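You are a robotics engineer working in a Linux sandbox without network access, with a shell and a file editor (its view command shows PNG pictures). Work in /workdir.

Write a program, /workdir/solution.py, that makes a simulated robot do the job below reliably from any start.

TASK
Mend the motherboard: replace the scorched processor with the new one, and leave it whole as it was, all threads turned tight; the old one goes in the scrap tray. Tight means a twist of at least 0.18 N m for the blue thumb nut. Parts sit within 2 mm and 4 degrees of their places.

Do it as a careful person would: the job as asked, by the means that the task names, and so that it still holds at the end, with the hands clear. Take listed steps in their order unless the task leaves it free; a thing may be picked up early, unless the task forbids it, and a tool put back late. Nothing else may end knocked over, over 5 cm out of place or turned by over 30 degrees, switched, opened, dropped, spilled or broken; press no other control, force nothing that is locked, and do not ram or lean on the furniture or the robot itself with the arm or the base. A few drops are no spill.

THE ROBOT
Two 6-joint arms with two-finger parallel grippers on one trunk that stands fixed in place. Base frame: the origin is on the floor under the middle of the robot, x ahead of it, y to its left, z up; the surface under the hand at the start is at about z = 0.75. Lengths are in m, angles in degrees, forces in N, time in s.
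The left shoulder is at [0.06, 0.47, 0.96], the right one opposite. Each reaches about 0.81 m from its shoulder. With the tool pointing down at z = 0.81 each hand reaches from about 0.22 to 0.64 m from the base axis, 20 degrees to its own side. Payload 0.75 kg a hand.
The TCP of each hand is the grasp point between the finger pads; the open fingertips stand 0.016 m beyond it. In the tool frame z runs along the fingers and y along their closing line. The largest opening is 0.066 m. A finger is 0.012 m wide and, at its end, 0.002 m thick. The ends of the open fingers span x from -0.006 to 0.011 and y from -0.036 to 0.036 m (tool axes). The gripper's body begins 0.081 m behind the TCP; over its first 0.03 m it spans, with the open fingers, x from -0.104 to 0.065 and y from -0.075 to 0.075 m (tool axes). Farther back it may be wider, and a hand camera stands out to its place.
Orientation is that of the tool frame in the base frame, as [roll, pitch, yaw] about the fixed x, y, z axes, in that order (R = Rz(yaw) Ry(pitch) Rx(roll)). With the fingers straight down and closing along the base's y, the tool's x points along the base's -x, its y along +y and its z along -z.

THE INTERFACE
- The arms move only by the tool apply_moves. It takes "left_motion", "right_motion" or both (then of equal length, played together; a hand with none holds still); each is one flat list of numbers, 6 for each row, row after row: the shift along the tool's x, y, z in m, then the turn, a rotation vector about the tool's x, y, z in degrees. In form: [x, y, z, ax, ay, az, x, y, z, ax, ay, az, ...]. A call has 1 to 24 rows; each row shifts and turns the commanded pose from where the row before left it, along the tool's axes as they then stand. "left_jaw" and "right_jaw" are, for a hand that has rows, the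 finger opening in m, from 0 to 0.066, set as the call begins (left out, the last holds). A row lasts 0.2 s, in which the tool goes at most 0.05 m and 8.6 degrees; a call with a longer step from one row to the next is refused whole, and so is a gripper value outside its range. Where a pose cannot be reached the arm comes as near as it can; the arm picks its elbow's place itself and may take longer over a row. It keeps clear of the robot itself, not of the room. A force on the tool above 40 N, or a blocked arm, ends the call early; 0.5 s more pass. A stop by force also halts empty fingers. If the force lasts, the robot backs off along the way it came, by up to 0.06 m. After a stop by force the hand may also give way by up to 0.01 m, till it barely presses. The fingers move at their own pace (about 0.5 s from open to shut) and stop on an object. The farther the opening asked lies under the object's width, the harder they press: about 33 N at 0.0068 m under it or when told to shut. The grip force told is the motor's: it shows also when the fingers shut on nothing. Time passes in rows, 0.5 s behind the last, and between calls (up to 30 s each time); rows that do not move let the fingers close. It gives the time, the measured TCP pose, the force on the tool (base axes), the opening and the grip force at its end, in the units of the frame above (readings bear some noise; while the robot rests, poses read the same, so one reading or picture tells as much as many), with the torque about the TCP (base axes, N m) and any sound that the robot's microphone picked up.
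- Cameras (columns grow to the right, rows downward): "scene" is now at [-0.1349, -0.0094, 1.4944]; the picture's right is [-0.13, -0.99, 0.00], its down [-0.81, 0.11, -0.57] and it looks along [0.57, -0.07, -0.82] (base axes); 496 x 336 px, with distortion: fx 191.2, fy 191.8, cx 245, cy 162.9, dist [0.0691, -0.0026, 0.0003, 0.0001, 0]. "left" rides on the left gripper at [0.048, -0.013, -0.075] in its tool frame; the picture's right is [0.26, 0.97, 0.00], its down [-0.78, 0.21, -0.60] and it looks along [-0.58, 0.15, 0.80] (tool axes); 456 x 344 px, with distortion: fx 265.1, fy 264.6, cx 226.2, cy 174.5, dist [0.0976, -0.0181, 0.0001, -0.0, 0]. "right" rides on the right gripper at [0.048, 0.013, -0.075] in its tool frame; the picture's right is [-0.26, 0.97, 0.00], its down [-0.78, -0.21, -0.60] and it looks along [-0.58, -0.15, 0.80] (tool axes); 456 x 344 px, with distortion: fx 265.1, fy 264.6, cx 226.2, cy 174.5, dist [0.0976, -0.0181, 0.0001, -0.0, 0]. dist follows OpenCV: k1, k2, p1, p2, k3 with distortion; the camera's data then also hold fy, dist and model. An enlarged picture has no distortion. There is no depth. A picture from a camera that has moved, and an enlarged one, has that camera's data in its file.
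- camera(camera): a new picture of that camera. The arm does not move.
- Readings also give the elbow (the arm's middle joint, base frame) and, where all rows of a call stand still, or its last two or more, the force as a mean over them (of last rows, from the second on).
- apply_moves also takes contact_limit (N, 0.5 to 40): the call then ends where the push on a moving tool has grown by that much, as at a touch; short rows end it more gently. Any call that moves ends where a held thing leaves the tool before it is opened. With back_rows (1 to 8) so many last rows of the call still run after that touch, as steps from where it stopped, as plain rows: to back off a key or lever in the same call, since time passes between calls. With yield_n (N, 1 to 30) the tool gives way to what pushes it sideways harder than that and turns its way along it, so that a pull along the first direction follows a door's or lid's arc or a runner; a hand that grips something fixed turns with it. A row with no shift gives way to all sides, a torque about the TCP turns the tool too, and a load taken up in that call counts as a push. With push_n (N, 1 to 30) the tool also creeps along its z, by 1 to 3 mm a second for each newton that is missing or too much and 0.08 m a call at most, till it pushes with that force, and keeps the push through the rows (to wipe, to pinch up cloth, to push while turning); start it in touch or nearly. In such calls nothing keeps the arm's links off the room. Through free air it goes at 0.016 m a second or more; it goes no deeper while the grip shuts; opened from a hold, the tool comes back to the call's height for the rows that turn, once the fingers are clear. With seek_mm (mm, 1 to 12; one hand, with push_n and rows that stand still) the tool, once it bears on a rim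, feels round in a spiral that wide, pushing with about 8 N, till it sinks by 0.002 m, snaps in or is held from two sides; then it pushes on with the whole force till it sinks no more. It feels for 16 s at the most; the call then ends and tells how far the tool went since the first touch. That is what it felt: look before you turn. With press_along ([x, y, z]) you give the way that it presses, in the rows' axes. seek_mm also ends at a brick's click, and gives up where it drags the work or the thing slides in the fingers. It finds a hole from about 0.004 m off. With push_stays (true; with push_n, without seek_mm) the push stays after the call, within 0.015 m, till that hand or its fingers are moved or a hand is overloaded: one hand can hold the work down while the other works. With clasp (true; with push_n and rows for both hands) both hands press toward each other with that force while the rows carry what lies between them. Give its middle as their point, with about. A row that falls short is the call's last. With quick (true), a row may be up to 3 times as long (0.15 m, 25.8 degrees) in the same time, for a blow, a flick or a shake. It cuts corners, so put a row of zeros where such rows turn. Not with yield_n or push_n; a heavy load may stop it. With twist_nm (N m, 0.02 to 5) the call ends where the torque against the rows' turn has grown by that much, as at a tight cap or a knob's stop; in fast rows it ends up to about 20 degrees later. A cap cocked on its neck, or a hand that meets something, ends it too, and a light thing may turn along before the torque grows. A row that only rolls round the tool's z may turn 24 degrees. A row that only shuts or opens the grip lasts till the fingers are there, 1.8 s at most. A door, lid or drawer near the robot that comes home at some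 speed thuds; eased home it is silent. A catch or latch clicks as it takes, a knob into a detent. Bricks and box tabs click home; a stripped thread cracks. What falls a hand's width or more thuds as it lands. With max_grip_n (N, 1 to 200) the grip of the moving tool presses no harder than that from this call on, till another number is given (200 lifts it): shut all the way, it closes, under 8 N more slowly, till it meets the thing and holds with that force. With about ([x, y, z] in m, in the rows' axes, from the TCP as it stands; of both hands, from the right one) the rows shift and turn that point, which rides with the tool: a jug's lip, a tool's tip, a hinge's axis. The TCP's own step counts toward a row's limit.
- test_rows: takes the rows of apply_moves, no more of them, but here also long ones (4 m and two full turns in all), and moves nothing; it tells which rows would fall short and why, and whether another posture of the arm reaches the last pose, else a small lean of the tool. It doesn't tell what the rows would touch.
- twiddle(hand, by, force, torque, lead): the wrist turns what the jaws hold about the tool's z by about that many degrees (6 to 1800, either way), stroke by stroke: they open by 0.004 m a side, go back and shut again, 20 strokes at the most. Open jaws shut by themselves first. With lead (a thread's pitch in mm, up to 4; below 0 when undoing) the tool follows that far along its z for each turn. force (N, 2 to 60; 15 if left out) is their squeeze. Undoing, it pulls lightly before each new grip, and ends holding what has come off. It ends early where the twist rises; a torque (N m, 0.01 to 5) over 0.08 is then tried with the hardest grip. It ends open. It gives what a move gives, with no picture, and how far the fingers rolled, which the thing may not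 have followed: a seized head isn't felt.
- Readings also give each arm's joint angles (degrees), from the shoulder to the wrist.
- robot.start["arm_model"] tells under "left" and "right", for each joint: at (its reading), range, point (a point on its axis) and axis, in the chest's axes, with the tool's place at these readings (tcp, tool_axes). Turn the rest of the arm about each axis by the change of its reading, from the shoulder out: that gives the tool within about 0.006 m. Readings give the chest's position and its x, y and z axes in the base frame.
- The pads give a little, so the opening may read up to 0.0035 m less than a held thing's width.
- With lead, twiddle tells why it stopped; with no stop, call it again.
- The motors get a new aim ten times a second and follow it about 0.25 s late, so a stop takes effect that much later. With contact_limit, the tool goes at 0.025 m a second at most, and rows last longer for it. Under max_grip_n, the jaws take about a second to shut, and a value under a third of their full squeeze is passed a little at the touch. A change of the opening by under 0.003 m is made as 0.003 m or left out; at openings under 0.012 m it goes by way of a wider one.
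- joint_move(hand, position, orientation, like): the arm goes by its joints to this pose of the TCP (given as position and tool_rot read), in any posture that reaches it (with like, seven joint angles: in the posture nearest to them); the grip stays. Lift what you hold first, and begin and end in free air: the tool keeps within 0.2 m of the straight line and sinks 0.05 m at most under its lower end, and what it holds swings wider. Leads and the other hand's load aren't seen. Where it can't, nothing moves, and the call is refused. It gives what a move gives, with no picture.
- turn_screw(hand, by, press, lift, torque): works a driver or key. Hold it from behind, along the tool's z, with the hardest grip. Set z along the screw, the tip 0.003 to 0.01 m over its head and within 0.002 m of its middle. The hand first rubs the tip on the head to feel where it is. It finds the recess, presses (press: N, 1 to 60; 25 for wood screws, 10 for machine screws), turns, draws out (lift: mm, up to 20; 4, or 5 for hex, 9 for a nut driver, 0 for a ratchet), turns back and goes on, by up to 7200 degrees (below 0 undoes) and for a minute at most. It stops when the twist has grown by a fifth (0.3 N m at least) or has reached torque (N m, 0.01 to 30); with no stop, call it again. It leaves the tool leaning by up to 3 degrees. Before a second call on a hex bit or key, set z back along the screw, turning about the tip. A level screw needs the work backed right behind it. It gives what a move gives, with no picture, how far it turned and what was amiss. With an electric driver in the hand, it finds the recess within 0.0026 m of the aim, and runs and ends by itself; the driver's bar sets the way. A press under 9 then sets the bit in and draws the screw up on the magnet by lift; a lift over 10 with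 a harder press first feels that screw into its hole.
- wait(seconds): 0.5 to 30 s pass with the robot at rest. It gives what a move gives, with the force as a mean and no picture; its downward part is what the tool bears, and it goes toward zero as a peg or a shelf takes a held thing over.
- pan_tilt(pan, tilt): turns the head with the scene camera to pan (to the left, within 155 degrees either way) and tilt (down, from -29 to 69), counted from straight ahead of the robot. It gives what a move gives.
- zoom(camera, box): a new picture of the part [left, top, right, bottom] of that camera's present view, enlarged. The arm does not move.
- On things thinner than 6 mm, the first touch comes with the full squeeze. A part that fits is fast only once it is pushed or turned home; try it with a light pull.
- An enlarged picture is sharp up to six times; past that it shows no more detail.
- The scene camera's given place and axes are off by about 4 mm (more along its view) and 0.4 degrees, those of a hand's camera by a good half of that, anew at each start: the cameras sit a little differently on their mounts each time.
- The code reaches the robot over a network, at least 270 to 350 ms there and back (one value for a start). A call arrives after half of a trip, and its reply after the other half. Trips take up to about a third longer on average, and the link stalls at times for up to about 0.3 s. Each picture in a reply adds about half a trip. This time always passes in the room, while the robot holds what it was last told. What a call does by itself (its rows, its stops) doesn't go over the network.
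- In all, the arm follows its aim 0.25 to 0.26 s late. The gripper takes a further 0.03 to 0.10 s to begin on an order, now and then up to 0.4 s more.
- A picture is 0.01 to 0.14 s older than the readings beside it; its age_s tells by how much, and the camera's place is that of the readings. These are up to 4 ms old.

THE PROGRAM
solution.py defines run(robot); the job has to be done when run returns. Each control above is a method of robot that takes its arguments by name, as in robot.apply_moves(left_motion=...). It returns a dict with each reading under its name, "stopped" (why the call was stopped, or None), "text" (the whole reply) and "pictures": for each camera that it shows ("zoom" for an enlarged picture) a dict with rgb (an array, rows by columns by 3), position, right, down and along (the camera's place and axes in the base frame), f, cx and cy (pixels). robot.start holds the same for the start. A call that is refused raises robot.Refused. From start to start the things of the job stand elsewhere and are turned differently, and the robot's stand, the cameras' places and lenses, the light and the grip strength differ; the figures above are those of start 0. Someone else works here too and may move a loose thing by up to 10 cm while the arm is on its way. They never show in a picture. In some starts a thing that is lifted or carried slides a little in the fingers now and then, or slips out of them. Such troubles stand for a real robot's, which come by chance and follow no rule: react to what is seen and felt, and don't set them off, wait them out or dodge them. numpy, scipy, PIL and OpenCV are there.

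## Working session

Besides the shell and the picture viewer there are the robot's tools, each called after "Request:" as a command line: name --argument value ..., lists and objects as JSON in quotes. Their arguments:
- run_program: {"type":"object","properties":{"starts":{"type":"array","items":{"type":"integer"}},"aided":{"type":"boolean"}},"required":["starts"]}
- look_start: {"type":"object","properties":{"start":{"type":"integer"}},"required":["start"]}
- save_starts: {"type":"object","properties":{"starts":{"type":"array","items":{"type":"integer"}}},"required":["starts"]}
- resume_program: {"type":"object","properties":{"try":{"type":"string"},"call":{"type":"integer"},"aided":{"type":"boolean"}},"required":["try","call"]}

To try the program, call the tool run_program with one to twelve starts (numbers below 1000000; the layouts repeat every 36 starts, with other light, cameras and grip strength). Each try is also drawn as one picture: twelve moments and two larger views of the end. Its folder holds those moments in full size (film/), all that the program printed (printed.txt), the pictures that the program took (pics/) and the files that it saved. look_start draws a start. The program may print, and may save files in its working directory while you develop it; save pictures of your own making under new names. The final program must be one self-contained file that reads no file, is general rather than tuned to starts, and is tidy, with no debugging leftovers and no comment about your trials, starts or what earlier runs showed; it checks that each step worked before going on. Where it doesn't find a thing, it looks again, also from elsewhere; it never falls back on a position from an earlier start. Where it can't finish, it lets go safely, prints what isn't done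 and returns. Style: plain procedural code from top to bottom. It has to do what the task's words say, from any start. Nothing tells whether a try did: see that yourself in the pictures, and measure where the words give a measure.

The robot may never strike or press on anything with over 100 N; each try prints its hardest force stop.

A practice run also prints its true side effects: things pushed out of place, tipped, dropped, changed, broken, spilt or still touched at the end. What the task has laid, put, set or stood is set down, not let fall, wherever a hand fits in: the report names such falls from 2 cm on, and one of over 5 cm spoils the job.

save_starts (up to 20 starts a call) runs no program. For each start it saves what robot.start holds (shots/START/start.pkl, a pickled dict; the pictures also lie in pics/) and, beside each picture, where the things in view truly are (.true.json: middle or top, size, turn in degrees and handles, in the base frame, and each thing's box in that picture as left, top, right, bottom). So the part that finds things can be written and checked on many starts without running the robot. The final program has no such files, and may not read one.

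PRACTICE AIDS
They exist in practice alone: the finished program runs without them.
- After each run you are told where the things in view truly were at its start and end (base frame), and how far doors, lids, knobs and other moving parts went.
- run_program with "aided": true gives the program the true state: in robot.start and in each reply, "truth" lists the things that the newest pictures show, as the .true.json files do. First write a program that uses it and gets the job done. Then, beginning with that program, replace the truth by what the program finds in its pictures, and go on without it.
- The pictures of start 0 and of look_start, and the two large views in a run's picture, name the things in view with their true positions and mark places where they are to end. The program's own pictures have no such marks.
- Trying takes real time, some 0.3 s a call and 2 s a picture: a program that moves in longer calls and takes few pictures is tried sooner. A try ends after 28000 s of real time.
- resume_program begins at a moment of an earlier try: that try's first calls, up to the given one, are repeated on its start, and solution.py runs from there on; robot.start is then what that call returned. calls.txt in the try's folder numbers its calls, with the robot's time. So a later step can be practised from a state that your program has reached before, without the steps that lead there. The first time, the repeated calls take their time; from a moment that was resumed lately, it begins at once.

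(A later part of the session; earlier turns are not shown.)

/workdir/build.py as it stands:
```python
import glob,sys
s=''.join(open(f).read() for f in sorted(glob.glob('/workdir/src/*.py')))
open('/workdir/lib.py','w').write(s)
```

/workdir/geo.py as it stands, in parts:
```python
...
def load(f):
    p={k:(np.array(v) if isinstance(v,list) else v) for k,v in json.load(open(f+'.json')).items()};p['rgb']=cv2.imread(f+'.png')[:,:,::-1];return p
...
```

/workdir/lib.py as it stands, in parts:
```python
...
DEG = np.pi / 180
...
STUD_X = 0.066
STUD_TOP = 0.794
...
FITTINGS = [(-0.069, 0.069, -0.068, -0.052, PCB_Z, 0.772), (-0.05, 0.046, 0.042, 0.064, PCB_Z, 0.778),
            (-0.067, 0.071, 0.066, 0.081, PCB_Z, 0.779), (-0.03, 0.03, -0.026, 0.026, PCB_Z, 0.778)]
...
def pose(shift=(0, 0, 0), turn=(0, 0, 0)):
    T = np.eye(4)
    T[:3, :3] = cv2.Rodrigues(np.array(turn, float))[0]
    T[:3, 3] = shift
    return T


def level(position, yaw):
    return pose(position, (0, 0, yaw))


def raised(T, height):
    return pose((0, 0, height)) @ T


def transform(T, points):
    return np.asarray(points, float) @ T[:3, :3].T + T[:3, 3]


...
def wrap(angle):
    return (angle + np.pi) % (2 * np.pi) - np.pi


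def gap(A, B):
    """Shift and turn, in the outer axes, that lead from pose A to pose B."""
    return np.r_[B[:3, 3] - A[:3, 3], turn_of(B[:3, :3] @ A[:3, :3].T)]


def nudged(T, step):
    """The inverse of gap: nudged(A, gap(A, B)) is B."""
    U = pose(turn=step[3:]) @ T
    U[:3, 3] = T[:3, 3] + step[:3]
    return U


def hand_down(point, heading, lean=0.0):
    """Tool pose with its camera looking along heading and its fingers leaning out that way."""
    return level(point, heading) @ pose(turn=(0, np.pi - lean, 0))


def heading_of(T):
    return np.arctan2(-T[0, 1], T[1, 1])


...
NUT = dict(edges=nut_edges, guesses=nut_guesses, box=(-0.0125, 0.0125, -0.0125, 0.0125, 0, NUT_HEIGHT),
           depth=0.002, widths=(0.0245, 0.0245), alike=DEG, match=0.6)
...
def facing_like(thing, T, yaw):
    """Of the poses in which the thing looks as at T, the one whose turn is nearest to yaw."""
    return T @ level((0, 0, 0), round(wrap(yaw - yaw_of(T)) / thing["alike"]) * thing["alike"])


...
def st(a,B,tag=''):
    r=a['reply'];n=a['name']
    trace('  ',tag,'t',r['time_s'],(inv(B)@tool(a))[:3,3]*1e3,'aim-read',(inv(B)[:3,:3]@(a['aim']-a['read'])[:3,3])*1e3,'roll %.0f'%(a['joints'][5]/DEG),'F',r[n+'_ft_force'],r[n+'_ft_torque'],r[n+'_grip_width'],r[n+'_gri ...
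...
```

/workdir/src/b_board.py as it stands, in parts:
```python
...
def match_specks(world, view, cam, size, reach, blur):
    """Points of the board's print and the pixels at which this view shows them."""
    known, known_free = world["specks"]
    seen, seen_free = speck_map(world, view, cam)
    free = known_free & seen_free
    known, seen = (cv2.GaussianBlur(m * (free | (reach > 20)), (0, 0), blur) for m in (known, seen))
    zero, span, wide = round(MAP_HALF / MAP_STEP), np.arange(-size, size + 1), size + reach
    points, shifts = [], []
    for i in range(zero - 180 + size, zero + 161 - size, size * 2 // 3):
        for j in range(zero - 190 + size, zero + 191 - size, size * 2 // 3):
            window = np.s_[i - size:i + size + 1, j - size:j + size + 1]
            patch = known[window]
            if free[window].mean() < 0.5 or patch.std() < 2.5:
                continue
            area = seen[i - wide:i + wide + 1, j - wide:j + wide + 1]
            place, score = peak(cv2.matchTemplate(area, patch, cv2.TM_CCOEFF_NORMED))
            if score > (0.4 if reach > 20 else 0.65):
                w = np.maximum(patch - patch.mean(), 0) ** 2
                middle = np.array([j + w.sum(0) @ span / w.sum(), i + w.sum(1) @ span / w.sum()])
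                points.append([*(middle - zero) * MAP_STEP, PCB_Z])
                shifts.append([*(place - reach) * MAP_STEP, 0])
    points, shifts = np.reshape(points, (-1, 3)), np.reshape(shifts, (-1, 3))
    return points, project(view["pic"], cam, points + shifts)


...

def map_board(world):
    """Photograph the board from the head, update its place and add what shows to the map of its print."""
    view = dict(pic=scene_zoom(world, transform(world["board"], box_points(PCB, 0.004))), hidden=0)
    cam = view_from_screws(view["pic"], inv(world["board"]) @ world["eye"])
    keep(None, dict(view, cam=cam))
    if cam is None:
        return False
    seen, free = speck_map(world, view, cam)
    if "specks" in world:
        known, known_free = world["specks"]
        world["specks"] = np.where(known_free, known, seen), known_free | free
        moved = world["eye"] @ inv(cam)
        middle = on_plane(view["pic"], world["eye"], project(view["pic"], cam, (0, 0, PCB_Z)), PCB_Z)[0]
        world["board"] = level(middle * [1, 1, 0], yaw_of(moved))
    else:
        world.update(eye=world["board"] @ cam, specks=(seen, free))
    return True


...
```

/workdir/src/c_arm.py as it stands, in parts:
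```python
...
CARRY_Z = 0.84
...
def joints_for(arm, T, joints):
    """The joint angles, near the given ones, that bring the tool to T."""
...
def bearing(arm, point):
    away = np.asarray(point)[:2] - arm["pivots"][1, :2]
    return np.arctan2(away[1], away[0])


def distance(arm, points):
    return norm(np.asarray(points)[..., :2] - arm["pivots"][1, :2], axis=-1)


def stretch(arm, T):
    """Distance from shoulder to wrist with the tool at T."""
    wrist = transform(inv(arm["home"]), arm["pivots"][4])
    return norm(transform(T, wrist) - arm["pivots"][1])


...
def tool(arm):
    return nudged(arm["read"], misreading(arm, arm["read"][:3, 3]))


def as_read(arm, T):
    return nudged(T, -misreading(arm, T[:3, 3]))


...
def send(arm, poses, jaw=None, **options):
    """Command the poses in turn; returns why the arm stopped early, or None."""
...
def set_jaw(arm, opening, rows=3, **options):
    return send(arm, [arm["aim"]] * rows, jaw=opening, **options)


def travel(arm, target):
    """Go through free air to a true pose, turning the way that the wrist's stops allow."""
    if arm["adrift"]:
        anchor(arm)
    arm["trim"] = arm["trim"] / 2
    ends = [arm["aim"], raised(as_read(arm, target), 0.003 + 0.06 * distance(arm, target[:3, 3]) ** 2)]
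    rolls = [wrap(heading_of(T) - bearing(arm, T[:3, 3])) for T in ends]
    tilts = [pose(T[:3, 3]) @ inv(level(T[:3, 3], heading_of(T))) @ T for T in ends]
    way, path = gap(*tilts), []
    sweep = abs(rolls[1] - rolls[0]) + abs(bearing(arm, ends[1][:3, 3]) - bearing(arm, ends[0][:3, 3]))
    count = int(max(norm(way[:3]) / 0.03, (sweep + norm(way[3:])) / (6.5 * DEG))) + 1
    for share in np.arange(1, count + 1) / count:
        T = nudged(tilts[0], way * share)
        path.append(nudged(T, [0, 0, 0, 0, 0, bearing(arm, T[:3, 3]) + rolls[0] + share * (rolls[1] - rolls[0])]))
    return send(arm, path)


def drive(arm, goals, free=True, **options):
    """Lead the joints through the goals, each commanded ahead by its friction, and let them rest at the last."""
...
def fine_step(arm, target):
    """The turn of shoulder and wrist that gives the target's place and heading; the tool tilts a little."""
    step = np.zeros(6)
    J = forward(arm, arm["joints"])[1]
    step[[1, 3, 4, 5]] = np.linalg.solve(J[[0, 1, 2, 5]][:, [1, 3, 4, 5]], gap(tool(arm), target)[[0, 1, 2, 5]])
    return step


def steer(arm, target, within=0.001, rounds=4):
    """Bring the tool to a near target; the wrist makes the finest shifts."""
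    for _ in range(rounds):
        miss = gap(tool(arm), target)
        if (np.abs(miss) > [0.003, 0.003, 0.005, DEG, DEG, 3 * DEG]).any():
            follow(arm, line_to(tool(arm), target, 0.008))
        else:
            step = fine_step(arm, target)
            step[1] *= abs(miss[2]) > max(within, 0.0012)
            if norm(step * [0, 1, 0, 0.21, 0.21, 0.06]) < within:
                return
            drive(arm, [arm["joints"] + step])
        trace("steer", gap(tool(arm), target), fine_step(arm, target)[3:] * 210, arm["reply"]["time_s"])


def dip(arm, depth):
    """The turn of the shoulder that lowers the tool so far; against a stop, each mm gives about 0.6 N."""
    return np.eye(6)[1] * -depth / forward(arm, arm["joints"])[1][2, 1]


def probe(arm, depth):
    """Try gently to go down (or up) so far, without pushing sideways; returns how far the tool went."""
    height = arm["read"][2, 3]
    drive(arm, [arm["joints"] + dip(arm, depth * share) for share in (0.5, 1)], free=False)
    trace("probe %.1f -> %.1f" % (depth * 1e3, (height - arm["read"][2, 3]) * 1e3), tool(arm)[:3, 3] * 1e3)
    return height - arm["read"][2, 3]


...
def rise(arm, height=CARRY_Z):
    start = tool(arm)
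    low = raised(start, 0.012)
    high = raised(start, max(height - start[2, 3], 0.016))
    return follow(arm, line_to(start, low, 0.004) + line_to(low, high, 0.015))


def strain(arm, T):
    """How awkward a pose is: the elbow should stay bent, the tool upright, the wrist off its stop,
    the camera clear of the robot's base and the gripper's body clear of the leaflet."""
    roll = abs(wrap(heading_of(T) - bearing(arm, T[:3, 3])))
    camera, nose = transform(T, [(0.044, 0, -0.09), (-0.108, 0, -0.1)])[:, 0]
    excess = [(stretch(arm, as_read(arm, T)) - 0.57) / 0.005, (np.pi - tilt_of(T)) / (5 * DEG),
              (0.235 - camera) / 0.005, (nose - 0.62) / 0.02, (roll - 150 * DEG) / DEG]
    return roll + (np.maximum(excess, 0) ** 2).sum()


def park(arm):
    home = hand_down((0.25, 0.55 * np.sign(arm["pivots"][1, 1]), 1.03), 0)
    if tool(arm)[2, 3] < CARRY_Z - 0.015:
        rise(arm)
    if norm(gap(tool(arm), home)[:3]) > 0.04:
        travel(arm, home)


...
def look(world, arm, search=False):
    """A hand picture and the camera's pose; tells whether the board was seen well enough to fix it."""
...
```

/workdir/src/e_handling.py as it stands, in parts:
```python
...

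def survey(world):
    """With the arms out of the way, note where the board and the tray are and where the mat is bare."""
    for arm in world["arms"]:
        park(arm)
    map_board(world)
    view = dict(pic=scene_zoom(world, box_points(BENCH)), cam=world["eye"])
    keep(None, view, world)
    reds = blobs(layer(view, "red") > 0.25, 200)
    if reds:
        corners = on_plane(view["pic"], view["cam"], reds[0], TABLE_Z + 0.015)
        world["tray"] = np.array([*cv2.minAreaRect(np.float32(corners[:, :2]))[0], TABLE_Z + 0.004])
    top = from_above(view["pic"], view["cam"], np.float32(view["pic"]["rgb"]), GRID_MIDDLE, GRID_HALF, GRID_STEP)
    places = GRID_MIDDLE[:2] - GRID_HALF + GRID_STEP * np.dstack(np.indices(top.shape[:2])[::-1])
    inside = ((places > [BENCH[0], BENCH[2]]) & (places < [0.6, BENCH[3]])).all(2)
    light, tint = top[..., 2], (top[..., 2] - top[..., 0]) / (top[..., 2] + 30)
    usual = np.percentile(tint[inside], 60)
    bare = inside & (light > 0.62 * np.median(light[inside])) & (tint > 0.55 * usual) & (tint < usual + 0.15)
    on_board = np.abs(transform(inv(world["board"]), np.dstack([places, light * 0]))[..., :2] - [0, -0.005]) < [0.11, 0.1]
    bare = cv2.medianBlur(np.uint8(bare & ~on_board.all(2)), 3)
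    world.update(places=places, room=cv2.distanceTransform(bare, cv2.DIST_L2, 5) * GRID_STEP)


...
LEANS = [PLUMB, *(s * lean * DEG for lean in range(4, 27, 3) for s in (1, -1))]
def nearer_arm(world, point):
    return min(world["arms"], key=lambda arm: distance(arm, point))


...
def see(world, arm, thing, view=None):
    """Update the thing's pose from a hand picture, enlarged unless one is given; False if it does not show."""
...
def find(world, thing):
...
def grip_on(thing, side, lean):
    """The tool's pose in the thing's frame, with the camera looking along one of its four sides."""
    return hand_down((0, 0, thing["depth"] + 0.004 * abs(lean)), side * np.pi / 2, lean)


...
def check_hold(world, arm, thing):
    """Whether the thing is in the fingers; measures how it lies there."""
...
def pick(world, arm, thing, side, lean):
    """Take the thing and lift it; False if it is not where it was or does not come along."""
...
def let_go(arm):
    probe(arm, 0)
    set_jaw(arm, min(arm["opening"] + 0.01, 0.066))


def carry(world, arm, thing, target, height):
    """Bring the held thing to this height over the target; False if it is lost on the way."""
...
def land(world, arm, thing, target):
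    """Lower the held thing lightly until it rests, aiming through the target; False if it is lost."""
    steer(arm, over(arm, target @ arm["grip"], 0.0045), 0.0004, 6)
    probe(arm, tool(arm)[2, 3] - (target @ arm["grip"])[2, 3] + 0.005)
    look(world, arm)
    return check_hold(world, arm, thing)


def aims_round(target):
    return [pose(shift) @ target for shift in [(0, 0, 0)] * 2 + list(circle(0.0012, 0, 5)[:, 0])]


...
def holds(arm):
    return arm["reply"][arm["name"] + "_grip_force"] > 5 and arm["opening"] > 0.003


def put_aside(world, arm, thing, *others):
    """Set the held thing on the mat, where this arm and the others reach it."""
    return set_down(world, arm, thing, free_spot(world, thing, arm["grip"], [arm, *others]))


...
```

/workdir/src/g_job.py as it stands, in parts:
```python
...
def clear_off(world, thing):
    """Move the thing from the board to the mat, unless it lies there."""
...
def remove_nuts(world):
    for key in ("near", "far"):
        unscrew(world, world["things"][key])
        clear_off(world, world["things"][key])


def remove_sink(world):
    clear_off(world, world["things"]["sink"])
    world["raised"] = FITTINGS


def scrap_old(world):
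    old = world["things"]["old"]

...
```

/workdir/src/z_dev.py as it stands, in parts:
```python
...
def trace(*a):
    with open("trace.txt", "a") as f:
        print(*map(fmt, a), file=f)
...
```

```bash
cd /workdir && python3 - <<'E'
import pickle,numpy as np
L=pickle.load(open('layouts.pkl','rb'))
print(type(L), list(L.items())[0] if isinstance(L,dict) else L[0])
E
cat reach.py | head -30; grep -c -E "camera|zoom" runs/028_start33/calls.txt; ls runs/028_start33; du -sh runs; df -h /workdir | tail -1
```

```text
<class 'dict'> (0, {'returned motherboard': {'name': 'returned motherboard', 'centre': [0.435, -0.051, 0.772], 'size': [0.21, 0.19, 0.044], 'yaw': -58.0, 'tilt': 0, 'foot_top_z': [0.75, 0.794], 'box': [209, 132, 267, 179]}, 'new processor': {'name': 'new processor', 'centre': [0.455, 0.238, 0.759], 'size': [0.045, 0.038, 0.005], 'yaw': -51.0, 'tilt': 0, 'foot_top_z': [0.757, 0.762], 'box': [171, 152, 183, 160]}, 'heat sink': {'name': 'heat sink', 'centre': [0.439, -0.048, 0.797], 'size': [0.154, 0.054, 0.035], 'yaw': -58.0, 'tilt': 0, 'foot_top_z': [0.779, 0.814], 'box': [223, 139, 251, 160]}, 'blue thumb nut': {'name': 'blue thumb nut', 'centre': [0.404, 0.007, 0.794], 'size': [0.025, 0.025, 0.015], 'yaw': -58.0, 'tilt': 0, 'foot_top_z': [0.786, 0.801], 'box': [223, 153, 228, 158]}, 'scrap tray': {'name': 'scrap tray', 'top': [0.539, -0.32, 0.754], 'size': [0.124, 0.104], 'yaw': -92.0}, 'processor holder': {'name': 'processor holder', 'centre': [0.488, 0.194, 0.76], 'size': [0.11, 0.11, 0.02], 'yaw': -88.0, 'tilt': 0, 'foot_top_z': [0.75, 0.77], 'box': [175, 140, 199, 161]}})
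import json,pickle,numpy as np
L={}
for s in range(36):
    T={}
    for c in ['scene','left','right']:
        for t in json.load(open(f'shots/{s}/pics/000_{c}.true.json'))['things']:
            T.setdefault(t['name'],t)
    d=pickle.load(open(f'shots/{s}/start.pkl','rb'))
    am=d['arm_model']
    P=np.array(am['left']['point']);Q=np.array(am['right']['point'])
    b=T['heat sink'];a=np.radians(b['yaw']);u=np.array([np.cos(a),np.sin(a)]);c=np.array(b['centre'][:2])
    pts={'nL':c-0.066*u,'c':c,'nR':c+0.066*u,'new':T['new processor']['centre'][:2],'tray':T['scrap tray'].get('top',T['scrap tray'].get('centre'))[:2]}
    L[s]=T
    print(s,P[1,:2],Q[1,:2],' '.join(f"{k}:{np.linalg.norm(v-P[1,:2]):.3f}/{np.linalg.norm(v-Q[1,:2]):.3f}{'*' if min(np.linalg.norm(v-P[1,:2]),np.linalg.norm(v-Q[1,:2]))>0.585 else ' '}" for k,v in pts.items()), [k for k in T if k not in('returned motherboard','new processor','heat sink','blue thumb nut','scrap tray','processor holder','processor change leaflet')])
print(np.linalg.norm(P[3]-P[1]),np.linalg.norm(P[5]-P[3]),np.linalg.norm(P[5]-am['left']['tcp']))
pickle.dump(L,open('layouts.pkl','wb'))
162
calls.txt
film
film.png
pics
printed.txt
s0.pkl
s1.pkl
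s2.pkl
s3.pkl
s4.pkl
s5.pkl
s6.pkl
s7.pkl
solution.py
trace.txt
views
876M	runs
/dev/vda        252G  2.3G   79G   3% /
```

```bash
cd /workdir && python3 - <<'E'
import pickle,numpy as np
L=pickle.load(open('layouts.pkl','rb'))
P=np.array([0.06,0.47]);Q=np.array([0.06,-0.47])
for s,T in L.items():
    b=T['heat sink'];a=np.radians(b['yaw']);u=np.array([np.cos(a),np.sin(a)]);c=np.array(b['centre'][:2])
    f=lambda v:"%s%.0f"%(("L",np.linalg.norm(v-P)*1e3) if np.linalg.norm(v-P)<np.linalg.norm(v-Q) else ("R",np.linalg.norm(v-Q)*1e3))
    print(s,f(c-0.066*u),f(c),f(c+0.066*u),end=" | " if s%3!=2 else "\n")
E
```

```text
0 L576 R567 R553 | 1 R571 R531 R497 | 2 L469 L531 L595
3 L533 R543 R501 | 4 L443 L509 L575 | 5 L490 L545 R580
6 R641 R587 R536 | 7 L518 L570 R533 | 8 L497 L562 R587
9 L514 L564 R559 | 10 L439 L498 L558 | 11 R626 R593 R565
12 L514 L577 R589 | 13 L587 R567 R503 | 14 L554 R583 R545
15 L522 L566 R536 | 16 L546 R574 R515 | 17 L527 L562 R562
18 L516 L531 L555 | 19 L491 L540 R543 | 20 L454 L500 L551
21 L583 L600 L623 | 22 L527 L575 R553 | 23 L527 L591 R585
24 L437 L495 L555 | 25 L602 R597 R556 | 26 L511 L568 R552
27 L536 L583 R540 | 28 L516 R557 R507 | 29 L554 R561 R502
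30 L602 R592 R530 | 31 L546 R567 R519 | 32 L522 L569 R617
33 L463 L489 L523 | 34 L552 R520 R474 | 35 L529 L573 R533
```

```bash
cd /workdir && python3 - <<'E'
import re
def sub(f,a,b,n=1):
    s=open(f).read(); assert s.count(a)>=1,(f,a); open(f,'w').write(s.replace(a,b) if n==0 else s.replace(a,b,n))
sub('src/c_arm.py','''def stretch(arm, T):
    """Distance from shoulder to wrist with the tool at T."""
    wrist = transform(inv(arm["home"]), arm["pivots"][4])
    return norm(transform(T, wrist) - arm["pivots"][1])
''','''def wrist_at(arm, T):
    return transform(T @ inv(arm["home"]), arm["pivots"][4])


def stretch(arm, T):
    """Distance from shoulder to wrist with the tool truly at T."""
    return norm(wrist_at(arm, as_read(arm, T)) - arm["pivots"][1])


def roll_of(arm, T):
    return wrap(heading_of(T) - bearing(arm, T[:3, 3]))
''')
sub('src/c_arm.py','rolls = [wrap(heading_of(T) - bearing(arm, T[:3, 3])) for T in ends]','rolls = [roll_of(arm, T) for T in ends]')
sub('src/c_arm.py','roll = abs(wrap(heading_of(T) - bearing(arm, T[:3, 3])))','roll = abs(roll_of(arm, T))')
sub('src/c_arm.py','(stretch(arm, as_read(arm, T)) - 0.57)','(stretch(arm, T) - 0.57)')
sub('src/c_arm.py','''        trace("steer", gap(tool(arm), target), fine_step(arm, target)[3:] * 210, arm["reply"]["time_s"])
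''','''        trace("steer", gap(tool(arm), target), fine_step(arm, target)[3:] * 210, arm["reply"]["time_s"])
        if arm["reply"]["stopped"]:
            return
''')
sub('src/b_board.py','''def map_board(world):
    """Photograph the board from the head, update its place and add what shows to the map of its print."""''','''def map_board(world, extend=False):
    """Photograph the board from the head and update its place; with extend, add what shows to the map of its print."""''')
sub('src/b_board.py','''        known, known_free = world["specks"]
        world["specks"] = np.where(known_free, known, seen), known_free | free
''','''        known, known_free = world["specks"]
        if extend:
            world["specks"] = np.where(known_free, known, seen), known_free | free
''')
sub('src/e_handling.py','''def survey(world):''','''def survey(world, extend=False):''')
sub('src/e_handling.py','''    map_board(world)
''','''    map_board(world, extend)
''')
sub('src/g_job.py','''    world["raised"] = FITTINGS


''','''    world["raised"] = FITTINGS
    survey(world, True)


''')
sub('src/g_job.py','''        unscrew(world, world["things"][key])
        clear_off(world, world["things"][key])
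''','''        take_off_stud(world, world["things"][key])
        clear_off(world, world["things"][key])
''')
E
cat > src/f_nuts.py <<'E'


# ---------------------------------------------------------------- the thumb nuts

NUT_SEAT, NUT_GRASP, NUT_OPEN, PITCH, THREAD_TURNS = 0.786, 0.7935, 0.034, 0.001, 6
TWIST_ENOUGH, TWIST_MOST = 0.24, 0.33


def stud(world, nut, z):
    return transform(world["board"], (nut["end"] * STUD_X, 0, z))


def is_on_stud(world, nut):
    return norm(nut["pose"][:2, 3] - stud(world, nut, 0)[:2]) < 0.005


def stroke_plan(arm, point, leans=LEANS):
    """The lean for turning a nut at this point, and how far to either side the hand can then turn."""
    plans = []
    for lean in leans:
        half = 0.0
        while half < 148 * DEG and all(stretch(arm, hand_down(point, bearing(arm, point) + s * half, lean)) < 0.582
                                       for s in (-1, 1)):
            half += 5 * DEG
        plans.append((lean, half))
    return max(plans, key=lambda plan: plan[1] - abs(plan[0]) * 1.5 - 10 * (plan[1] == 0))


def swing(arm, axis, angle, climb=0.0, press=0.0, **options):
    """Turn the hand about the upright through `axis`, by the wrist alone unless it leans; returns how far."""
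    pivot, before = as_read(arm, pose(axis)), roll_of(arm, tool(arm))
    way, step = wrist_at(arm, arm["read"]) - pivot[:3, 3], 23 * DEG
    if way @ pivot[:3, 2] < np.cos(2.5 * DEG) * norm(way):
        way, step = pivot[:3, 2], 8 * DEG
    else:
        climb = 0.0
    count, goals = int(abs(angle) / step) + 1, [arm["joints"]] * (1 + 2 * ("jaw" in options))
    for share in np.arange(1, count + 1) / count:
        turn = pose(pivot[:3, 3], way / norm(way) * angle * share) @ pose(-pivot[:3, 3])
        goals.append(joints_for(arm, raised(turn @ arm["read"], climb * min(5 * share, 1)), goals[-1]))
    drive(arm, [q + dip(arm, press) for q in goals], free=False, quick=True, **options)
    return roll_of(arm, tool(arm)) - before


def take_nut(world, arm, point, roll, lean):
    """Shut the fingers on the nut on a stud, with the hand turned by `roll` from straight ahead."""
    grasp = hand_down(point, bearing(arm, point) + roll, lean)
    if not arm["adrift"] and norm(tool(arm)[:3, 3] - point) < 0.008:
        swing(arm, point, roll - roll_of(arm, tool(arm)), point[2] + 0.004 - tool(arm)[2, 3], jaw=NUT_OPEN)
    if arm["adrift"] or norm(tool(arm)[:3, 3] - point) > 0.014:
        if holds(arm):
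            let_go(arm)
        if tool(arm)[2, 3] < CARRY_Z - 0.015:
            rise(arm)
        travel(arm, raised(grasp, CARRY_Z - point[2]))
        set_jaw(arm, NUT_OPEN, 1)
        if not look(world, arm)["fixed"]:
            return False
        steer(arm, raised(grasp, 0.02), 0.0015, 3)
    if arm["adrift"] or not look(world, arm)["fixed"]:
        return False
    steer(arm, grasp, 0.0018, 3)
    set_jaw(arm, 0, 2)
    st(arm, world["board"], "shut")  # trace(
    return abs(arm["opening"] - NUT["widths"][0]) < 0.003


def unscrew(world, nut):
    """Undo a nut and set it on the mat; False if the fingers miss or lose it."""
    arm = nearer_arm(world, stud(world, nut, 0))
    lean, half = stroke_plan(arm, stud(world, nut, NUT_GRASP))
    trace("UNSCREW", arm["name"], lean / DEG, half / DEG, distance(arm, stud(world, nut, 0)))
    turns = (nut["pose"][2, 3] - NUT_SEAT) / PITCH
    while turns < 2 * THREAD_TURNS + 2:
        point = stud(world, nut, NUT_GRASP + 0.6 * PITCH * min(turns, THREAD_TURNS))
        if not take_nut(world, arm, point, -half, lean):
            return False
        turns += max(swing(arm, point, 2 * half), 20 * DEG) / (2 * np.pi)
        st(arm, world["board"], "turns %.2f" % turns)  # trace(
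        arm["grip"] = inv(level(stud(world, nut, STUD_TOP - 0.002), heading_of(tool(arm)))) @ tool(arm)
        if turns > THREAD_TURNS - 1.5 and probe(arm, -0.007) < -0.0025:
            rise(arm)
            return check_hold(world, arm, nut) and put_aside(world, arm, nut)
    raise RuntimeError("the %s does not come off" % nut["name"])


def take_off_stud(world, nut):
    survey(world)
    for _ in range(5):
        if not is_on_stud(world, nut) or unscrew(world, nut):
            return
        survey(world)
        find(world, nut)
    raise RuntimeError("the %s could not be gripped" % nut["name"])


def start_nut(world, arm, nut):
    """Set the held nut on its stud and turn it until the thread holds it."""
    top = stud(world, nut, STUD_TOP)
    arm["grip"] = level((0, 0, 0), -heading_of(arm["grip"])) @ arm["grip"]
    half = stroke_plan(arm, top, [np.arcsin(arm["grip"][0, 2])])[1]
    target = level(top - [0, 0, 0.0007], bearing(arm, top) + half)
    trace("START NUT", half / DEG)
    if half < 20 * DEG or not carry(world, arm, nut, target, 0.009):
        return False
    look(world, arm)
    if not land(world, arm, nut, target @ pose((0, 0.004, 0))):
        return False
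    on_top = transform(arm["read"] @ inv(arm["grip"]), (0, 0, 0))[2]
    for aim in aims_round(target):
        probe(arm, -0.004)
        if not land(world, arm, nut, aim):
            return False
        trace("sunk", (on_top - (arm["read"] @ inv(arm["grip"]))[2, 3]) * 1e3)
        if (arm["read"] @ inv(arm["grip"]))[2, 3] < on_top - 0.001:
            turned = swing(arm, top, -2 * half, press=0.004, twist_nm=0.15)
            st(arm, world["board"], "started %.0f" % (turned / DEG))  # trace(
            if probe(arm, -0.007) > -0.0025:
                return holds(arm)
            swing(arm, top, -turned)
    rise(arm)
    return False


def tighten(arm, point):
    """Turn on in small steps until the twist is high or the fingers slip; returns the twist that the nut bore."""
    pivot, twists = as_read(arm, pose(point)), [0.0]
    turn = pivot @ level((0, 0, 0), -2 * DEG) @ inv(pivot)
    while len(twists) < 12 and min(twists[-2:]) < TWIST_MOST:
        send(arm, [nudged(arm["aim"], gap(arm["read"], turn @ arm["read"]))])
        twists.append(arm["reply"][arm["name"] + "_ft_torque"][2])
    trace("twists", twists)
    return sorted(twists)[-2]


def run_down(world, arm, nut):
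    """Turn a nut down its thread until it is tight; True if it then sits on the strap."""
    lean, half = stroke_plan(arm, stud(world, nut, NUT_GRASP))
    turns = THREAD_TURNS
    while turns > -THREAD_TURNS:
        point = stud(world, nut, NUT_GRASP + 0.6 * PITCH * max(turns - 2, -2))
        if not take_nut(world, arm, point, half, lean):
            return False
        turns += min(swing(arm, point, -2 * half, twist_nm=0.13), -20 * DEG) / (2 * np.pi)
        st(arm, world["board"], "turns %.2f" % turns)  # trace(
        if (arm["reply"]["stopped"] or turns < -1) and take_nut(world, arm, point, 10 * DEG, lean):
            if tighten(arm, point) > TWIST_ENOUGH:
                let_go(arm)
                look(world, arm)
                nut["pose"] = level(stud(world, nut, NUT_SEAT), 0)
                return see(world, arm, nut) and nut["pose"][2, 3] < NUT_SEAT + 0.0025
    raise RuntimeError("the %s does not get tight" % nut["name"])


def screw_on(world, nut):
    for _ in range(7):
        survey(world)
        point = stud(world, nut, NUT_GRASP)
        arm = nearer_arm(world, point)
        find(world, nut)
        place = nut["pose"][:3, 3]
        if is_on_stud(world, nut):
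            take_off_stud(world, nut)
            continue
        taker = arm if distance(arm, place) < 0.58 else nearer_arm(world, place)
        lean = stroke_plan(taker, point if taker is arm else place)[0]
        nut["pose"] = min((facing_like(nut, nut["pose"], yaw) for yaw in np.arange(0, 360, 15) * DEG),
                          key=lambda T: strain(taker, T @ grip_on(nut, 0, lean)))
        for other in world["arms"]:
            if other is not taker:
                park(other)
        if pick(world, taker, nut, 0, lean) and taker is arm and start_nut(world, arm, nut):
            if run_down(world, arm, nut):
                return
        elif holds(taker):
            put_aside(world, taker, nut, arm)
    raise RuntimeError("the %s could not be screwed on" % nut["name"])
E
cat > tr.sh <<'E'
#!/bin/bash
# tr.sh RUN [from-pattern] [n]
grep -v -E "^(steer|view|look|probe 0.0|crowding)" runs/$1/trace.txt | sed -n "/${2:-STEP 0}/,\$p" | sed -E 's/aim-read \[[^]]*\]//; s/ +/ /g; s/thumb nut/nut/; s/processor/cpu/; s/; the commanded pose.*//' | cut -c1-${W:-150} | head -${3:-60}
E
chmod +x tr.sh; python3 build.py && python3 -c "import lib"
```

```text
(no output)
```

Request:
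run_program --starts '[12,6,21,15,0,1,2,3]' --aided true

```text
start 12: the program ran to its end; ended at 1785 s after 837 calls; force stops 0; side effects: none; picture: runs/029_start12/film.png
truly, at the start (base frame, m): returned motherboard middle [0.424, 0.023, 0.772], turned -64.0 degrees; new processor middle [0.413, 0.195, 0.759], turned 100.0 degrees; heat sink middle [0.428, 0.025, 0.797], turned -64.0 degrees; blue thumb nut middle [0.4, 0.085, 0.794], turned -64.0 degrees; blue thumb nut middle [0.457, -0.034, 0.794], turned -64.0 degrees; scrap tray top [0.485, -0.212, 0.754], turned -72.0 degrees; scrap tray middle [0.485, -0.212, 0.761], turned -72.0 degrees; processor holder middle [0.405, 0.247, 0.76], turned -83.0 degrees; processor change leaflet middle [0.703, 0.002, 0.883], turned -96.0 degrees
truly, at the end (base frame, m): returned motherboard middle [0.419, 0.014, 0.772], turned -69.0 degrees; heat sink middle [0.424, 0.016, 0.797], turned -69.0 degrees; blue thumb nut middle [0.4, 0.077, 0.794], turned 123.0 degrees; blue thumb nut middle [0.448, -0.046, 0.794], turned -17.0 degrees; scorched processor middle [0.476, -0.222, 0.756], turned 28.0 degrees; scrap tray top [0.485, -0.211, 0.754], turned -72.0 degrees; processor holder middle [0.405, 0.247, 0.76], turned -83.0 degrees

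start 6: the program ran to its end; ended at 2008 s after 993 calls; force stops 1, the hardest at 40 N; side effects: none; picture: runs/029_start6/film.png
truly, at the start (base frame, m): returned motherboard middle [0.485, -0.069, 0.772], turned -100.0 degrees; new processor middle [0.446, 0.247, 0.759], turned -81.0 degrees; heat sink middle [0.49, -0.07, 0.797], turned -100.0 degrees; blue thumb nut middle [0.501, -0.005, 0.794], turned -100.0 degrees; blue thumb nut middle [0.478, -0.135, 0.794], turned -100.0 degrees; scrap tray top [0.517, -0.32, 0.754], turned -103.0 degrees; processor holder middle [0.46, 0.187, 0.76], turned -103.0 degrees; scrap tray middle [0.517, -0.32, 0.761], turned -103.0 degrees
truly, at the end (base frame, m): returned motherboard middle [0.484, -0.069, 0.772], turned -100.0 degrees; new processor middle [0.489, -0.07, 0.777], turned -100.0 degrees; heat sink middle [0.489, -0.071, 0.797], turned -100.0 degrees; blue thumb nut middle [0.5, -0.005, 0.794], turned -107.0 degrees; blue thumb nut middle [0.478, -0.135, 0.794], turned 68.0 degrees; scorched processor middle [0.519, -0.32, 0.756], turned 17.0 degrees; scrap tray top [0.517, -0.32, 0.754], turned -103.0 degrees; scrap tray middle [0.517, -0.32, 0.761], turned -103.0 degrees

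start 21: the program ran to its end; ended at 832 s after 363 calls; force stops 6, the hardest at 40 N; side effects: none; picture: runs/029_start21/film.png
truly, at the start (base frame, m): returned motherboard middle [0.495, 0.064, 0.772], turned -115.0 degrees; new processor middle [0.482, 0.314, 0.771], turned -169.0 degrees; heat sink middle [0.5, 0.062, 0.797], turned -115.0 degrees; blue thumb nut middle [0.528, 0.122, 0.794], turned -115.0 degrees; blue thumb nut middle [0.471, 0.003, 0.794], turned -115.0 degrees; scrap tray top [0.555, -0.202, 0.754], turned -103.0 degrees; scrap tray middle [0.555, -0.202, 0.761], turned -103.0 degrees; processor holder middle [0.485, 0.302, 0.76], turned -93.0 degrees
truly, at the end (base frame, m): returned motherboard middle [0.49, 0.068, 0.772], turned -117.0 degrees; new processor middle [0.482, 0.314, 0.771], turned -169.0 degrees; heat sink middle [0.495, 0.065, 0.797], turned -117.0 degrees; blue thumb nut middle [0.375, 0.188, 0.757], turned -129.0 degrees; blue thumb nut middle [0.465, 0.007, 0.798], turned -66.0 degrees; scrap tray top [0.555, -0.202, 0.754], turned -103.0 degrees; scrap tray middle [0.555, -0.202, 0.761], turned -103.0 degrees; processor change leaflet middle [0.756, 0.122, 0.883], turned -95.0 degrees; processor holder middle [0.485, 0.302, 0.76], turned -93.0 degrees
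FAILED undo the thumb nuts RuntimeError: the second thumb nut could not be gripped

start 15: the program ran to its end; ended at 1664 s after 820 calls; force stops 0; side effects: none; picture: runs/029_start15/film.png
truly, at the start (base frame, m): returned motherboard middle [0.395, 0.018, 0.772], turned -98.0 degrees; new processor middle [0.486, 0.191, 0.762], turned 59.0 degrees; heat sink middle [0.4, 0.017, 0.797], turned -98.0 degrees; blue thumb nut middle [0.41, 0.083, 0.794], turned -98.0 degrees; blue thumb nut middle [0.391, -0.048, 0.794], turned -98.0 degrees; scrap tray top [0.486, -0.248, 0.754], turned -82.0 degrees; processor holder middle [0.45, 0.239, 0.76], turned -86.0 degrees; scrap tray middle [0.486, -0.248, 0.761], turned -82.0 degrees; processor change leaflet middle [0.698, 0.116, 0.883], turned -107.0 degrees
truly, at the end (base frame, m): returned motherboard middle [0.395, 0.018, 0.772], turned -98.0 degrees; new processor middle [0.4, 0.018, 0.777], turned -98.0 degrees; heat sink middle [0.399, 0.018, 0.797], turned -98.0 degrees; blue thumb nut middle [0.409, 0.083, 0.794], turned 109.0 degrees; blue thumb nut middle [0.391, -0.048, 0.794], turned 119.0 degrees; scorched processor middle [0.483, -0.252, 0.756], turned 26.0 degrees; scrap tray top [0.486, -0.248, 0.754], turned -82.0 degrees

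start 0: the program ran to its end; ended at 1441 s after 682 calls; force stops 0; side effects: none; picture: runs/029_start0/film.png
truly, at the start (base frame, m): returned motherboard middle [0.435, -0.051, 0.772], turned -58.0 degrees; new processor middle [0.455, 0.238, 0.759], turned -51.0 degrees; heat sink middle [0.439, -0.048, 0.797], turned -58.0 degrees; blue thumb nut middle [0.404, 0.007, 0.794], turned -58.0 degrees; blue thumb nut middle [0.474, -0.104, 0.794], turned -58.0 degrees; scrap tray top [0.539, -0.32, 0.754], turned -92.0 degrees; processor holder middle [0.488, 0.194, 0.76], turned -88.0 degrees
truly, at the end (base frame, m): returned motherboard middle [0.431, -0.056, 0.772], turned -60.0 degrees; new processor middle [0.435, -0.053, 0.777], turned -60.0 degrees; heat sink middle [0.436, -0.054, 0.797], turned -61.0 degrees; blue thumb nut middle [0.402, 0.004, 0.794], turned 33.0 degrees; blue thumb nut middle [0.468, -0.11, 0.794], turned 156.0 degrees; scorched processor middle [0.534, -0.32, 0.756], turned 16.0 degrees; scrap tray top [0.539, -0.319, 0.754], turned -92.0 degrees

start 1: the program ran to its end; ended at 1126 s after 543 calls; force stops 0; side effects: none; picture: runs/029_start1/film.png
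truly, at the start (base frame, m): returned motherboard middle [0.428, -0.093, 0.772], turned -79.0 degrees; new processor middle [0.479, 0.147, 0.762], turned 70.0 degrees; heat sink middle [0.433, -0.092, 0.797], turned -79.0 degrees; blue thumb nut middle [0.42, -0.027, 0.794], turned -79.0 degrees; blue thumb nut middle [0.445, -0.157, 0.794], turned -79.0 degrees; scrap tray top [0.494, -0.322, 0.754], turned -71.0 degrees; processor holder middle [0.425, 0.15, 0.76], turned -87.0 degrees; scrap tray middle [0.494, -0.322, 0.761], turned -71.0 degrees; processor change leaflet middle [0.699, -0.069, 0.883], turned -91.0 degrees
truly, at the end (base frame, m): returned motherboard middle [0.427, -0.093, 0.772], turned -79.0 degrees; new processor middle [0.28, 0.05, 0.752], turned 30.0 degrees; heat sink middle [0.294, -0.263, 0.767], turned -62.0 degrees; blue thumb nut middle [0.285, -0.147, 0.757], turned -34.0 degrees; blue thumb nut middle [0.375, -0.268, 0.757], turned -5.0 degrees; scorched processor middle [0.491, -0.323, 0.756], turned 16.0 degrees; scrap tray top [0.494, -0.322, 0.754], turned -71.0 degrees; processor holder middle [0.425, 0.15, 0.76], turned -87.0 degrees; processor change leaflet middle [0.699, -0.069, 0.883], turned -91.0 degrees; scrap tray middle [0.494, -0.322, 0.761], turned -71.0 degrees
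FAILED fit the new processor RuntimeError: the new processor could not be brought to its place

start 2: the program ran to its end; ended at 1883 s after 898 calls; force stops 0; side effects: none; picture: runs/029_start2/film.png
truly, at the start (base frame, m): returned motherboard middle [0.445, 0.105, 0.772], turned -60.0 degrees; new processor middle [0.465, 0.374, 0.759], turned 102.0 degrees; heat sink middle [0.449, 0.108, 0.797], turned -60.0 degrees; blue thumb nut middle [0.416, 0.165, 0.794], turned -60.0 degrees; blue thumb nut middle [0.483, 0.051, 0.794], turned -60.0 degrees; scrap tray top [0.541, -0.119, 0.754], turned -88.0 degrees; processor holder middle [0.484, 0.317, 0.76], turned -87.0 degrees; scrap tray middle [0.541, -0.119, 0.761], turned -88.0 degrees; processor change leaflet middle [0.759, 0.104, 0.883], turned -81.0 degrees
truly, at the end (base frame, m): returned motherboard middle [0.44, 0.107, 0.772], turned -61.0 degrees; heat sink middle [0.444, 0.11, 0.797], turned -62.0 degrees; blue thumb nut middle [0.413, 0.168, 0.794], turned 135.0 degrees; blue thumb nut middle [0.476, 0.052, 0.794], turned 150.0 degrees; scorched processor middle [0.542, -0.123, 0.756], turned 36.0 degrees; scrap tray top [0.541, -0.119, 0.754], turned -88.0 degrees; processor holder middle [0.484, 0.317, 0.76], turned -87.0 degrees

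start 3: the program ran to its end; ended at 1396 s after 673 calls; force stops 0; side effects: none; picture: runs/029_start3/film.png
truly, at the start (base frame, m): returned motherboard middle [0.374, -0.033, 0.772], turned -78.0 degrees; new processor middle [0.352, 0.175, 0.759], turned 90.0 degrees; heat sink middle [0.379, -0.031, 0.797], turned -78.0 degrees; blue thumb nut middle [0.365, 0.033, 0.794], turned -78.0 degrees; blue thumb nut middle [0.392, -0.096, 0.794], turned -78.0 degrees; scrap tray top [0.411, -0.261, 0.754], turned -63.0 degrees; processor holder middle [0.401, 0.2, 0.76], turned -95.0 degrees; scrap tray middle [0.411, -0.261, 0.761], turned -63.0 degrees; processor change leaflet middle [0.665, -0.128, 0.883], turned -79.0 degrees
truly, at the end (base frame, m): returned motherboard middle [0.373, -0.033, 0.772], turned -78.0 degrees; heat sink middle [0.378, -0.033, 0.797], turned -78.0 degrees; blue thumb nut middle [0.365, 0.033, 0.794], turned 72.0 degrees; blue thumb nut middle [0.392, -0.096, 0.794], turned 145.0 degrees; scorched processor middle [0.405, -0.26, 0.756], turned 31.0 degrees; scrap tray top [0.411, -0.26, 0.754], turned -63.0 degrees; folded yellow t-shirt middle [0.577, -0.576, 0.779], turned -89.0 degrees; scrap tray middle [0.411, -0.26, 0.761], turned -63.0 degrees; yellow t-shirt middle [0.612, 0.53, 0.793], its own corners (two of the hem, then the upper outer ends) [[0.49, 0.541, 0.756], [0.628, 0.547, 0.755], [0.503, 0.431, 0.758], [0.533, 0.597, 0.755]], the middle of its top edge [0.745, 0.506, 0.763], 13% lying open; folded yellow t-shirt middle [0.595, -0.583, 0.759], turned -91.0 degrees
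```

```bash
cd /workdir && for s in 12 6 15 0 2 3; do echo "== $s"; grep -E "^(STEP|UNSCREW|twists|sunk|PICK|INSERT|SET DOWN|START)|NOTE" runs/029_start$s/trace.txt | sed -E 's/thumb nut/nut/; s/processor/cpu/; s/<.*//; s/stopped in row ([0-9]+) .*the torque grew.*/tw\1/; s/^STEP ([0-9]) [a-z ]*/S\1 /' | cut -c1-110 | tr '\n' ';' ; echo; done
```

```text
== 12
S0 1.2;S1 55.8;UNSCREW left -1.18 150 0.5098;SET DOWN first nut ;UNSCREW right 13 75 0.5886;SET DOWN second nut ;S2 693.7;PICK heat sink left 0 4;SET DOWN heat sink ;S3 763;PICK scorched cpu right 0 -16;PICK scorched cpu right 0 -13;SET DOWN scorched cpu ;S4 900.5;PICK new cpu left 0 4;INSERT new cpu;S5 1042;PICK heat sink left 0 4;INSERT heat sink;S6 1168;PICK first nut left 0 -1.18;START NUT 150;sunk 1.9;  NOTE 1266 tw5;twists [0.0, 0.0, -0.01, 0.03, 0.14, 0.02, 0.0, 0.09, 0.02, 0.02, 0.02, -0.01];  NOTE 1420 stopped in row 12 (left hand): the held thing left the tool; the commanded pose is now the measure;twists [0.0, 0.28, 0.26, 0.24, 0.2, 0.13, 0.19, 0.24, 0.3, 0.38, 0.44];PICK second nut right 0 4;START NUT 125;sunk 1.606;  NOTE 1740 tw13;twists [0.0, 0.18, 0.24, 0.24, 0.29, 0.31, 0.31, 0.37, 0.39];
== 6
S0 1.2;S1 55.3;UNSCREW right 25 45 0.632;SET DOWN first nut ;UNSCREW right -1.18 150 0.527;SET DOWN second nut ;S2 615.2;PICK heat sink right 3 -4;SET DOWN heat sink ;S3 688.4;PICK scorched cpu right 0 -4;SET DOWN scorched cpu ;S4 760.4;PICK new cpu left 0 -1.18;SET DOWN new cpu ;PICK new cpu right 0 -4;INSERT new cpu;S5 899.6;PICK heat sink right 2 7;INSERT heat sink;S6 999.5;PICK first nut right 0 25;START NUT 45;sunk 0.02908;sunk 0.09395;sunk 0.526;sunk -0.3024;sunk 0.07808;sunk 0.3289;sunk -0.08857;SET DOWN first nut ;PICK first nut right 0 25;START NUT 45;  NOTE 1288 stopped in row 3 (right hand): the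 force on the tool passed its limit at 40 N (the readings are fr;sunk 1.464;sunk -1.284;sunk 1.87;  NOTE 1674 tw11;twists [0.0, 0.06, 0.01, -0.02, 0.0, 0.01, 0.04, 0.02, 0.04, 0.06, -0.01, 0.06];  NOTE 1746 tw5;twists [0.0, 0.17, 0.12, 0.04, 0.14, 0.17, 0.28, 0.31, 0.38, 0.39];PICK second nut right 0 -1.18;START NUT 150;sunk 2.092;  NOTE 1963 tw7;twists [0.0, 0.16, 0.09, 0.1, 0.19, 0.2, 0.3, 0.34, 0.51];
== 15
S0 1.2;S1 58.1;UNSCREW left -1.18 150 0.5301;SET DOWN first nut ;UNSCREW right -1.18 150 0.5364;SET DOWN second nut ;S2 443.9;PICK heat sink left 1 7;SET DOWN heat sink ;S3 517.1;PICK scorched cpu right 0 -7;SET DOWN scorched cpu ;S4 600.5;PICK new cpu left 3 10;SET DOWN new cpu ;PICK new cpu left 2 -1.18;PICK new cpu left 3 4;PICK new cpu left 2 -1.18;INSERT new cpu;S5 928.5;PICK heat sink left 1 4;INSERT heat sink;S6 1020;PICK first nut left 0 -1.18;START NUT 150;sunk 1.844;  NOTE 1154 tw4;twists [0.0, -0.01, 0.12, 0.0, 0.0, 0.01, -0.02, 0.03, 0.01, 0.02, 0.13, 0.09];  NOTE 1219 tw4;twists [0.0, 0.0, 0.09, 0.06, 0.01, 0.03, -0.01, 0.03, 0.0, 0.02, 0.0, 0.01];  NOTE 1323 tw7;twists [0.0, 0.17, 0.19, 0.28, 0.23, 0.34, 0.28, 0.41, 0.3, 0.4, 0.39];PICK second nut right 0 -1.18;START NUT 150;sunk 2.189;  NOTE 1484 tw16;twists [0.0, 0.07, 0.07, 0.12, -0.01, 0.08, 0.09, 0.11, 0.02, 0.01, 0.03, 0.08];  NOTE 1622 tw11;twists [0.0, 0.3, 0.35, 0.38];
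== 0
S0 1.2;S1 56.5;UNSCREW left 4 115 0.5747;SET DOWN first nut ;UNSCREW right -1.18 150 0.555;SET DOWN second nut ;S2 514.2;PICK heat sink right 1 4;SET DOWN heat sink ;S3 578.9;PICK scorched cpu right 0 -1.18;SET DOWN scorched cpu ;S4 646.9;PICK new cpu left 0 19;INSERT new cpu;S5 741.3;PICK heat sink right 1 4;INSERT heat sink;S6 819.1;PICK first nut left 0 4;START NUT 130;sunk 2.171;  NOTE 1112 tw4;twists [0.0, 0.2, 0.15, 0.07, 0.17, 0.23, 0.28, 0.31, 0.43, 0.48];PICK second nut right 0 -1.18;START NUT 150;sunk 2.701;  NOTE 1266 tw4;twists [0.0, 0.04, 0.09, 0.07, 0.11, 0.07, 0.02, 0.11, 0.03, 0.05, 0.03, 0.11];  NOTE 1402 stopped in row 11 (right hand): the held thing left the tool; the commanded pose is now the measur;twists [0.0, 0.18, 0.22, 0.27, 0.11, 0.13, 0.26, 0.23, 0.35, 0.46];
== 2
S0 1.2;S1 54.5;UNSCREW left -1.18 150 0.4588;SET DOWN first nut ;UNSCREW left 19 65 0.5847;SET DOWN second nut ;S2 615;PICK heat sink left 0 -1.18;SET DOWN heat sink ;S3 681.5;PICK scorched cpu left 0 -1.18;SET DOWN scorched cpu ;PICK scorched cpu right 0 7;SET DOWN scorched cpu ;S4 832.9;PICK new cpu left 0 7;INSERT new cpu;S5 911.7;PICK heat sink left 0 -1.18;INSERT heat sink;PICK heat sink left 0 -1.18;INSERT heat sink;S6 1068;PICK first nut left 0 -1.18;START NUT 150;sunk 1.947;  NOTE 1267 tw5;twists [0.0, 0.06, 0.13, 0.12, 0.1, 0.09, 0.13, 0.11, 0.2, 0.12, 0.12, 0.17];  NOTE 1312 tw4;twists [0.0, 0.24, 0.21, 0.2, 0.17, 0.15, 0.16, 0.26, 0.3, 0.38, 0.4];PICK second nut left 0 22;START NUT 70;sunk -1.937;sunk 2.122;  NOTE 1492 tw23;twists [0.0, 0.02, -0.01, 0.01, 0.0, -0.03, -0.02, 0.0, -0.02, -0.01, -0.01, 0.01];  NOTE 1642 tw23;twists [0.0, 0.05, 0.02, 0.04, 0.05, 0.04, -0.01, -0.02, 0.0, -0.01, -0.02, 0.02];  NOTE 1838 tw3;twists [0.0, 0.28, 0.37, 0.32, 0.32, 0.27, 0.21, 0.22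, 0.2, 0.15, 0.11, 0.16];
== 3
S0 1.2;S1 55.2;UNSCREW left -1.18 150 0.5267;SET DOWN first nut ;UNSCREW right -1.18 150 0.504;SET DOWN second nut ;S2 452.9;PICK heat sink right 1 4;SET DOWN heat sink ;S3 521.5;PICK scorched cpu right 0 -1.18;SET DOWN scorched cpu ;S4 589.5;PICK new cpu left 0 7;INSERT new cpu;S5 668.2;PICK heat sink right 1 -1.18;INSERT heat sink;S6 765.2;PICK first nut left 0 -1.18;START NUT 150;sunk 2.111;  NOTE 871.3 tw4;twists [0.0, 0.01, 0.04, -0.04, -0.07, -0.02, 0.01, -0.03, 0.01, 0.04, 0.03, 0.0];  NOTE 1008 tw13;twists [0.0, 0.16, 0.2, 0.39, 0.36];PICK second nut right 0 -1.18;START NUT 150;sunk 1.713;  NOTE 1115 tw6;  NOTE 1186 tw4;twists [0.0, 0.03, -0.01, 0.05, 0.05, 0.01, 0.03, 0.09, -0.01, 0.1, 0.03, 0.03];  NOTE 1233 tw5;twists [0.0, 0.06, 0.06, 0.06, 0.09, 0.02, 0.08, -0.03, 0.01, 0.02, 0.08, -0.02];  NOTE 1359 tw4;twists [0.0, 0.14, 0.25, 0.39, 0.35];
```

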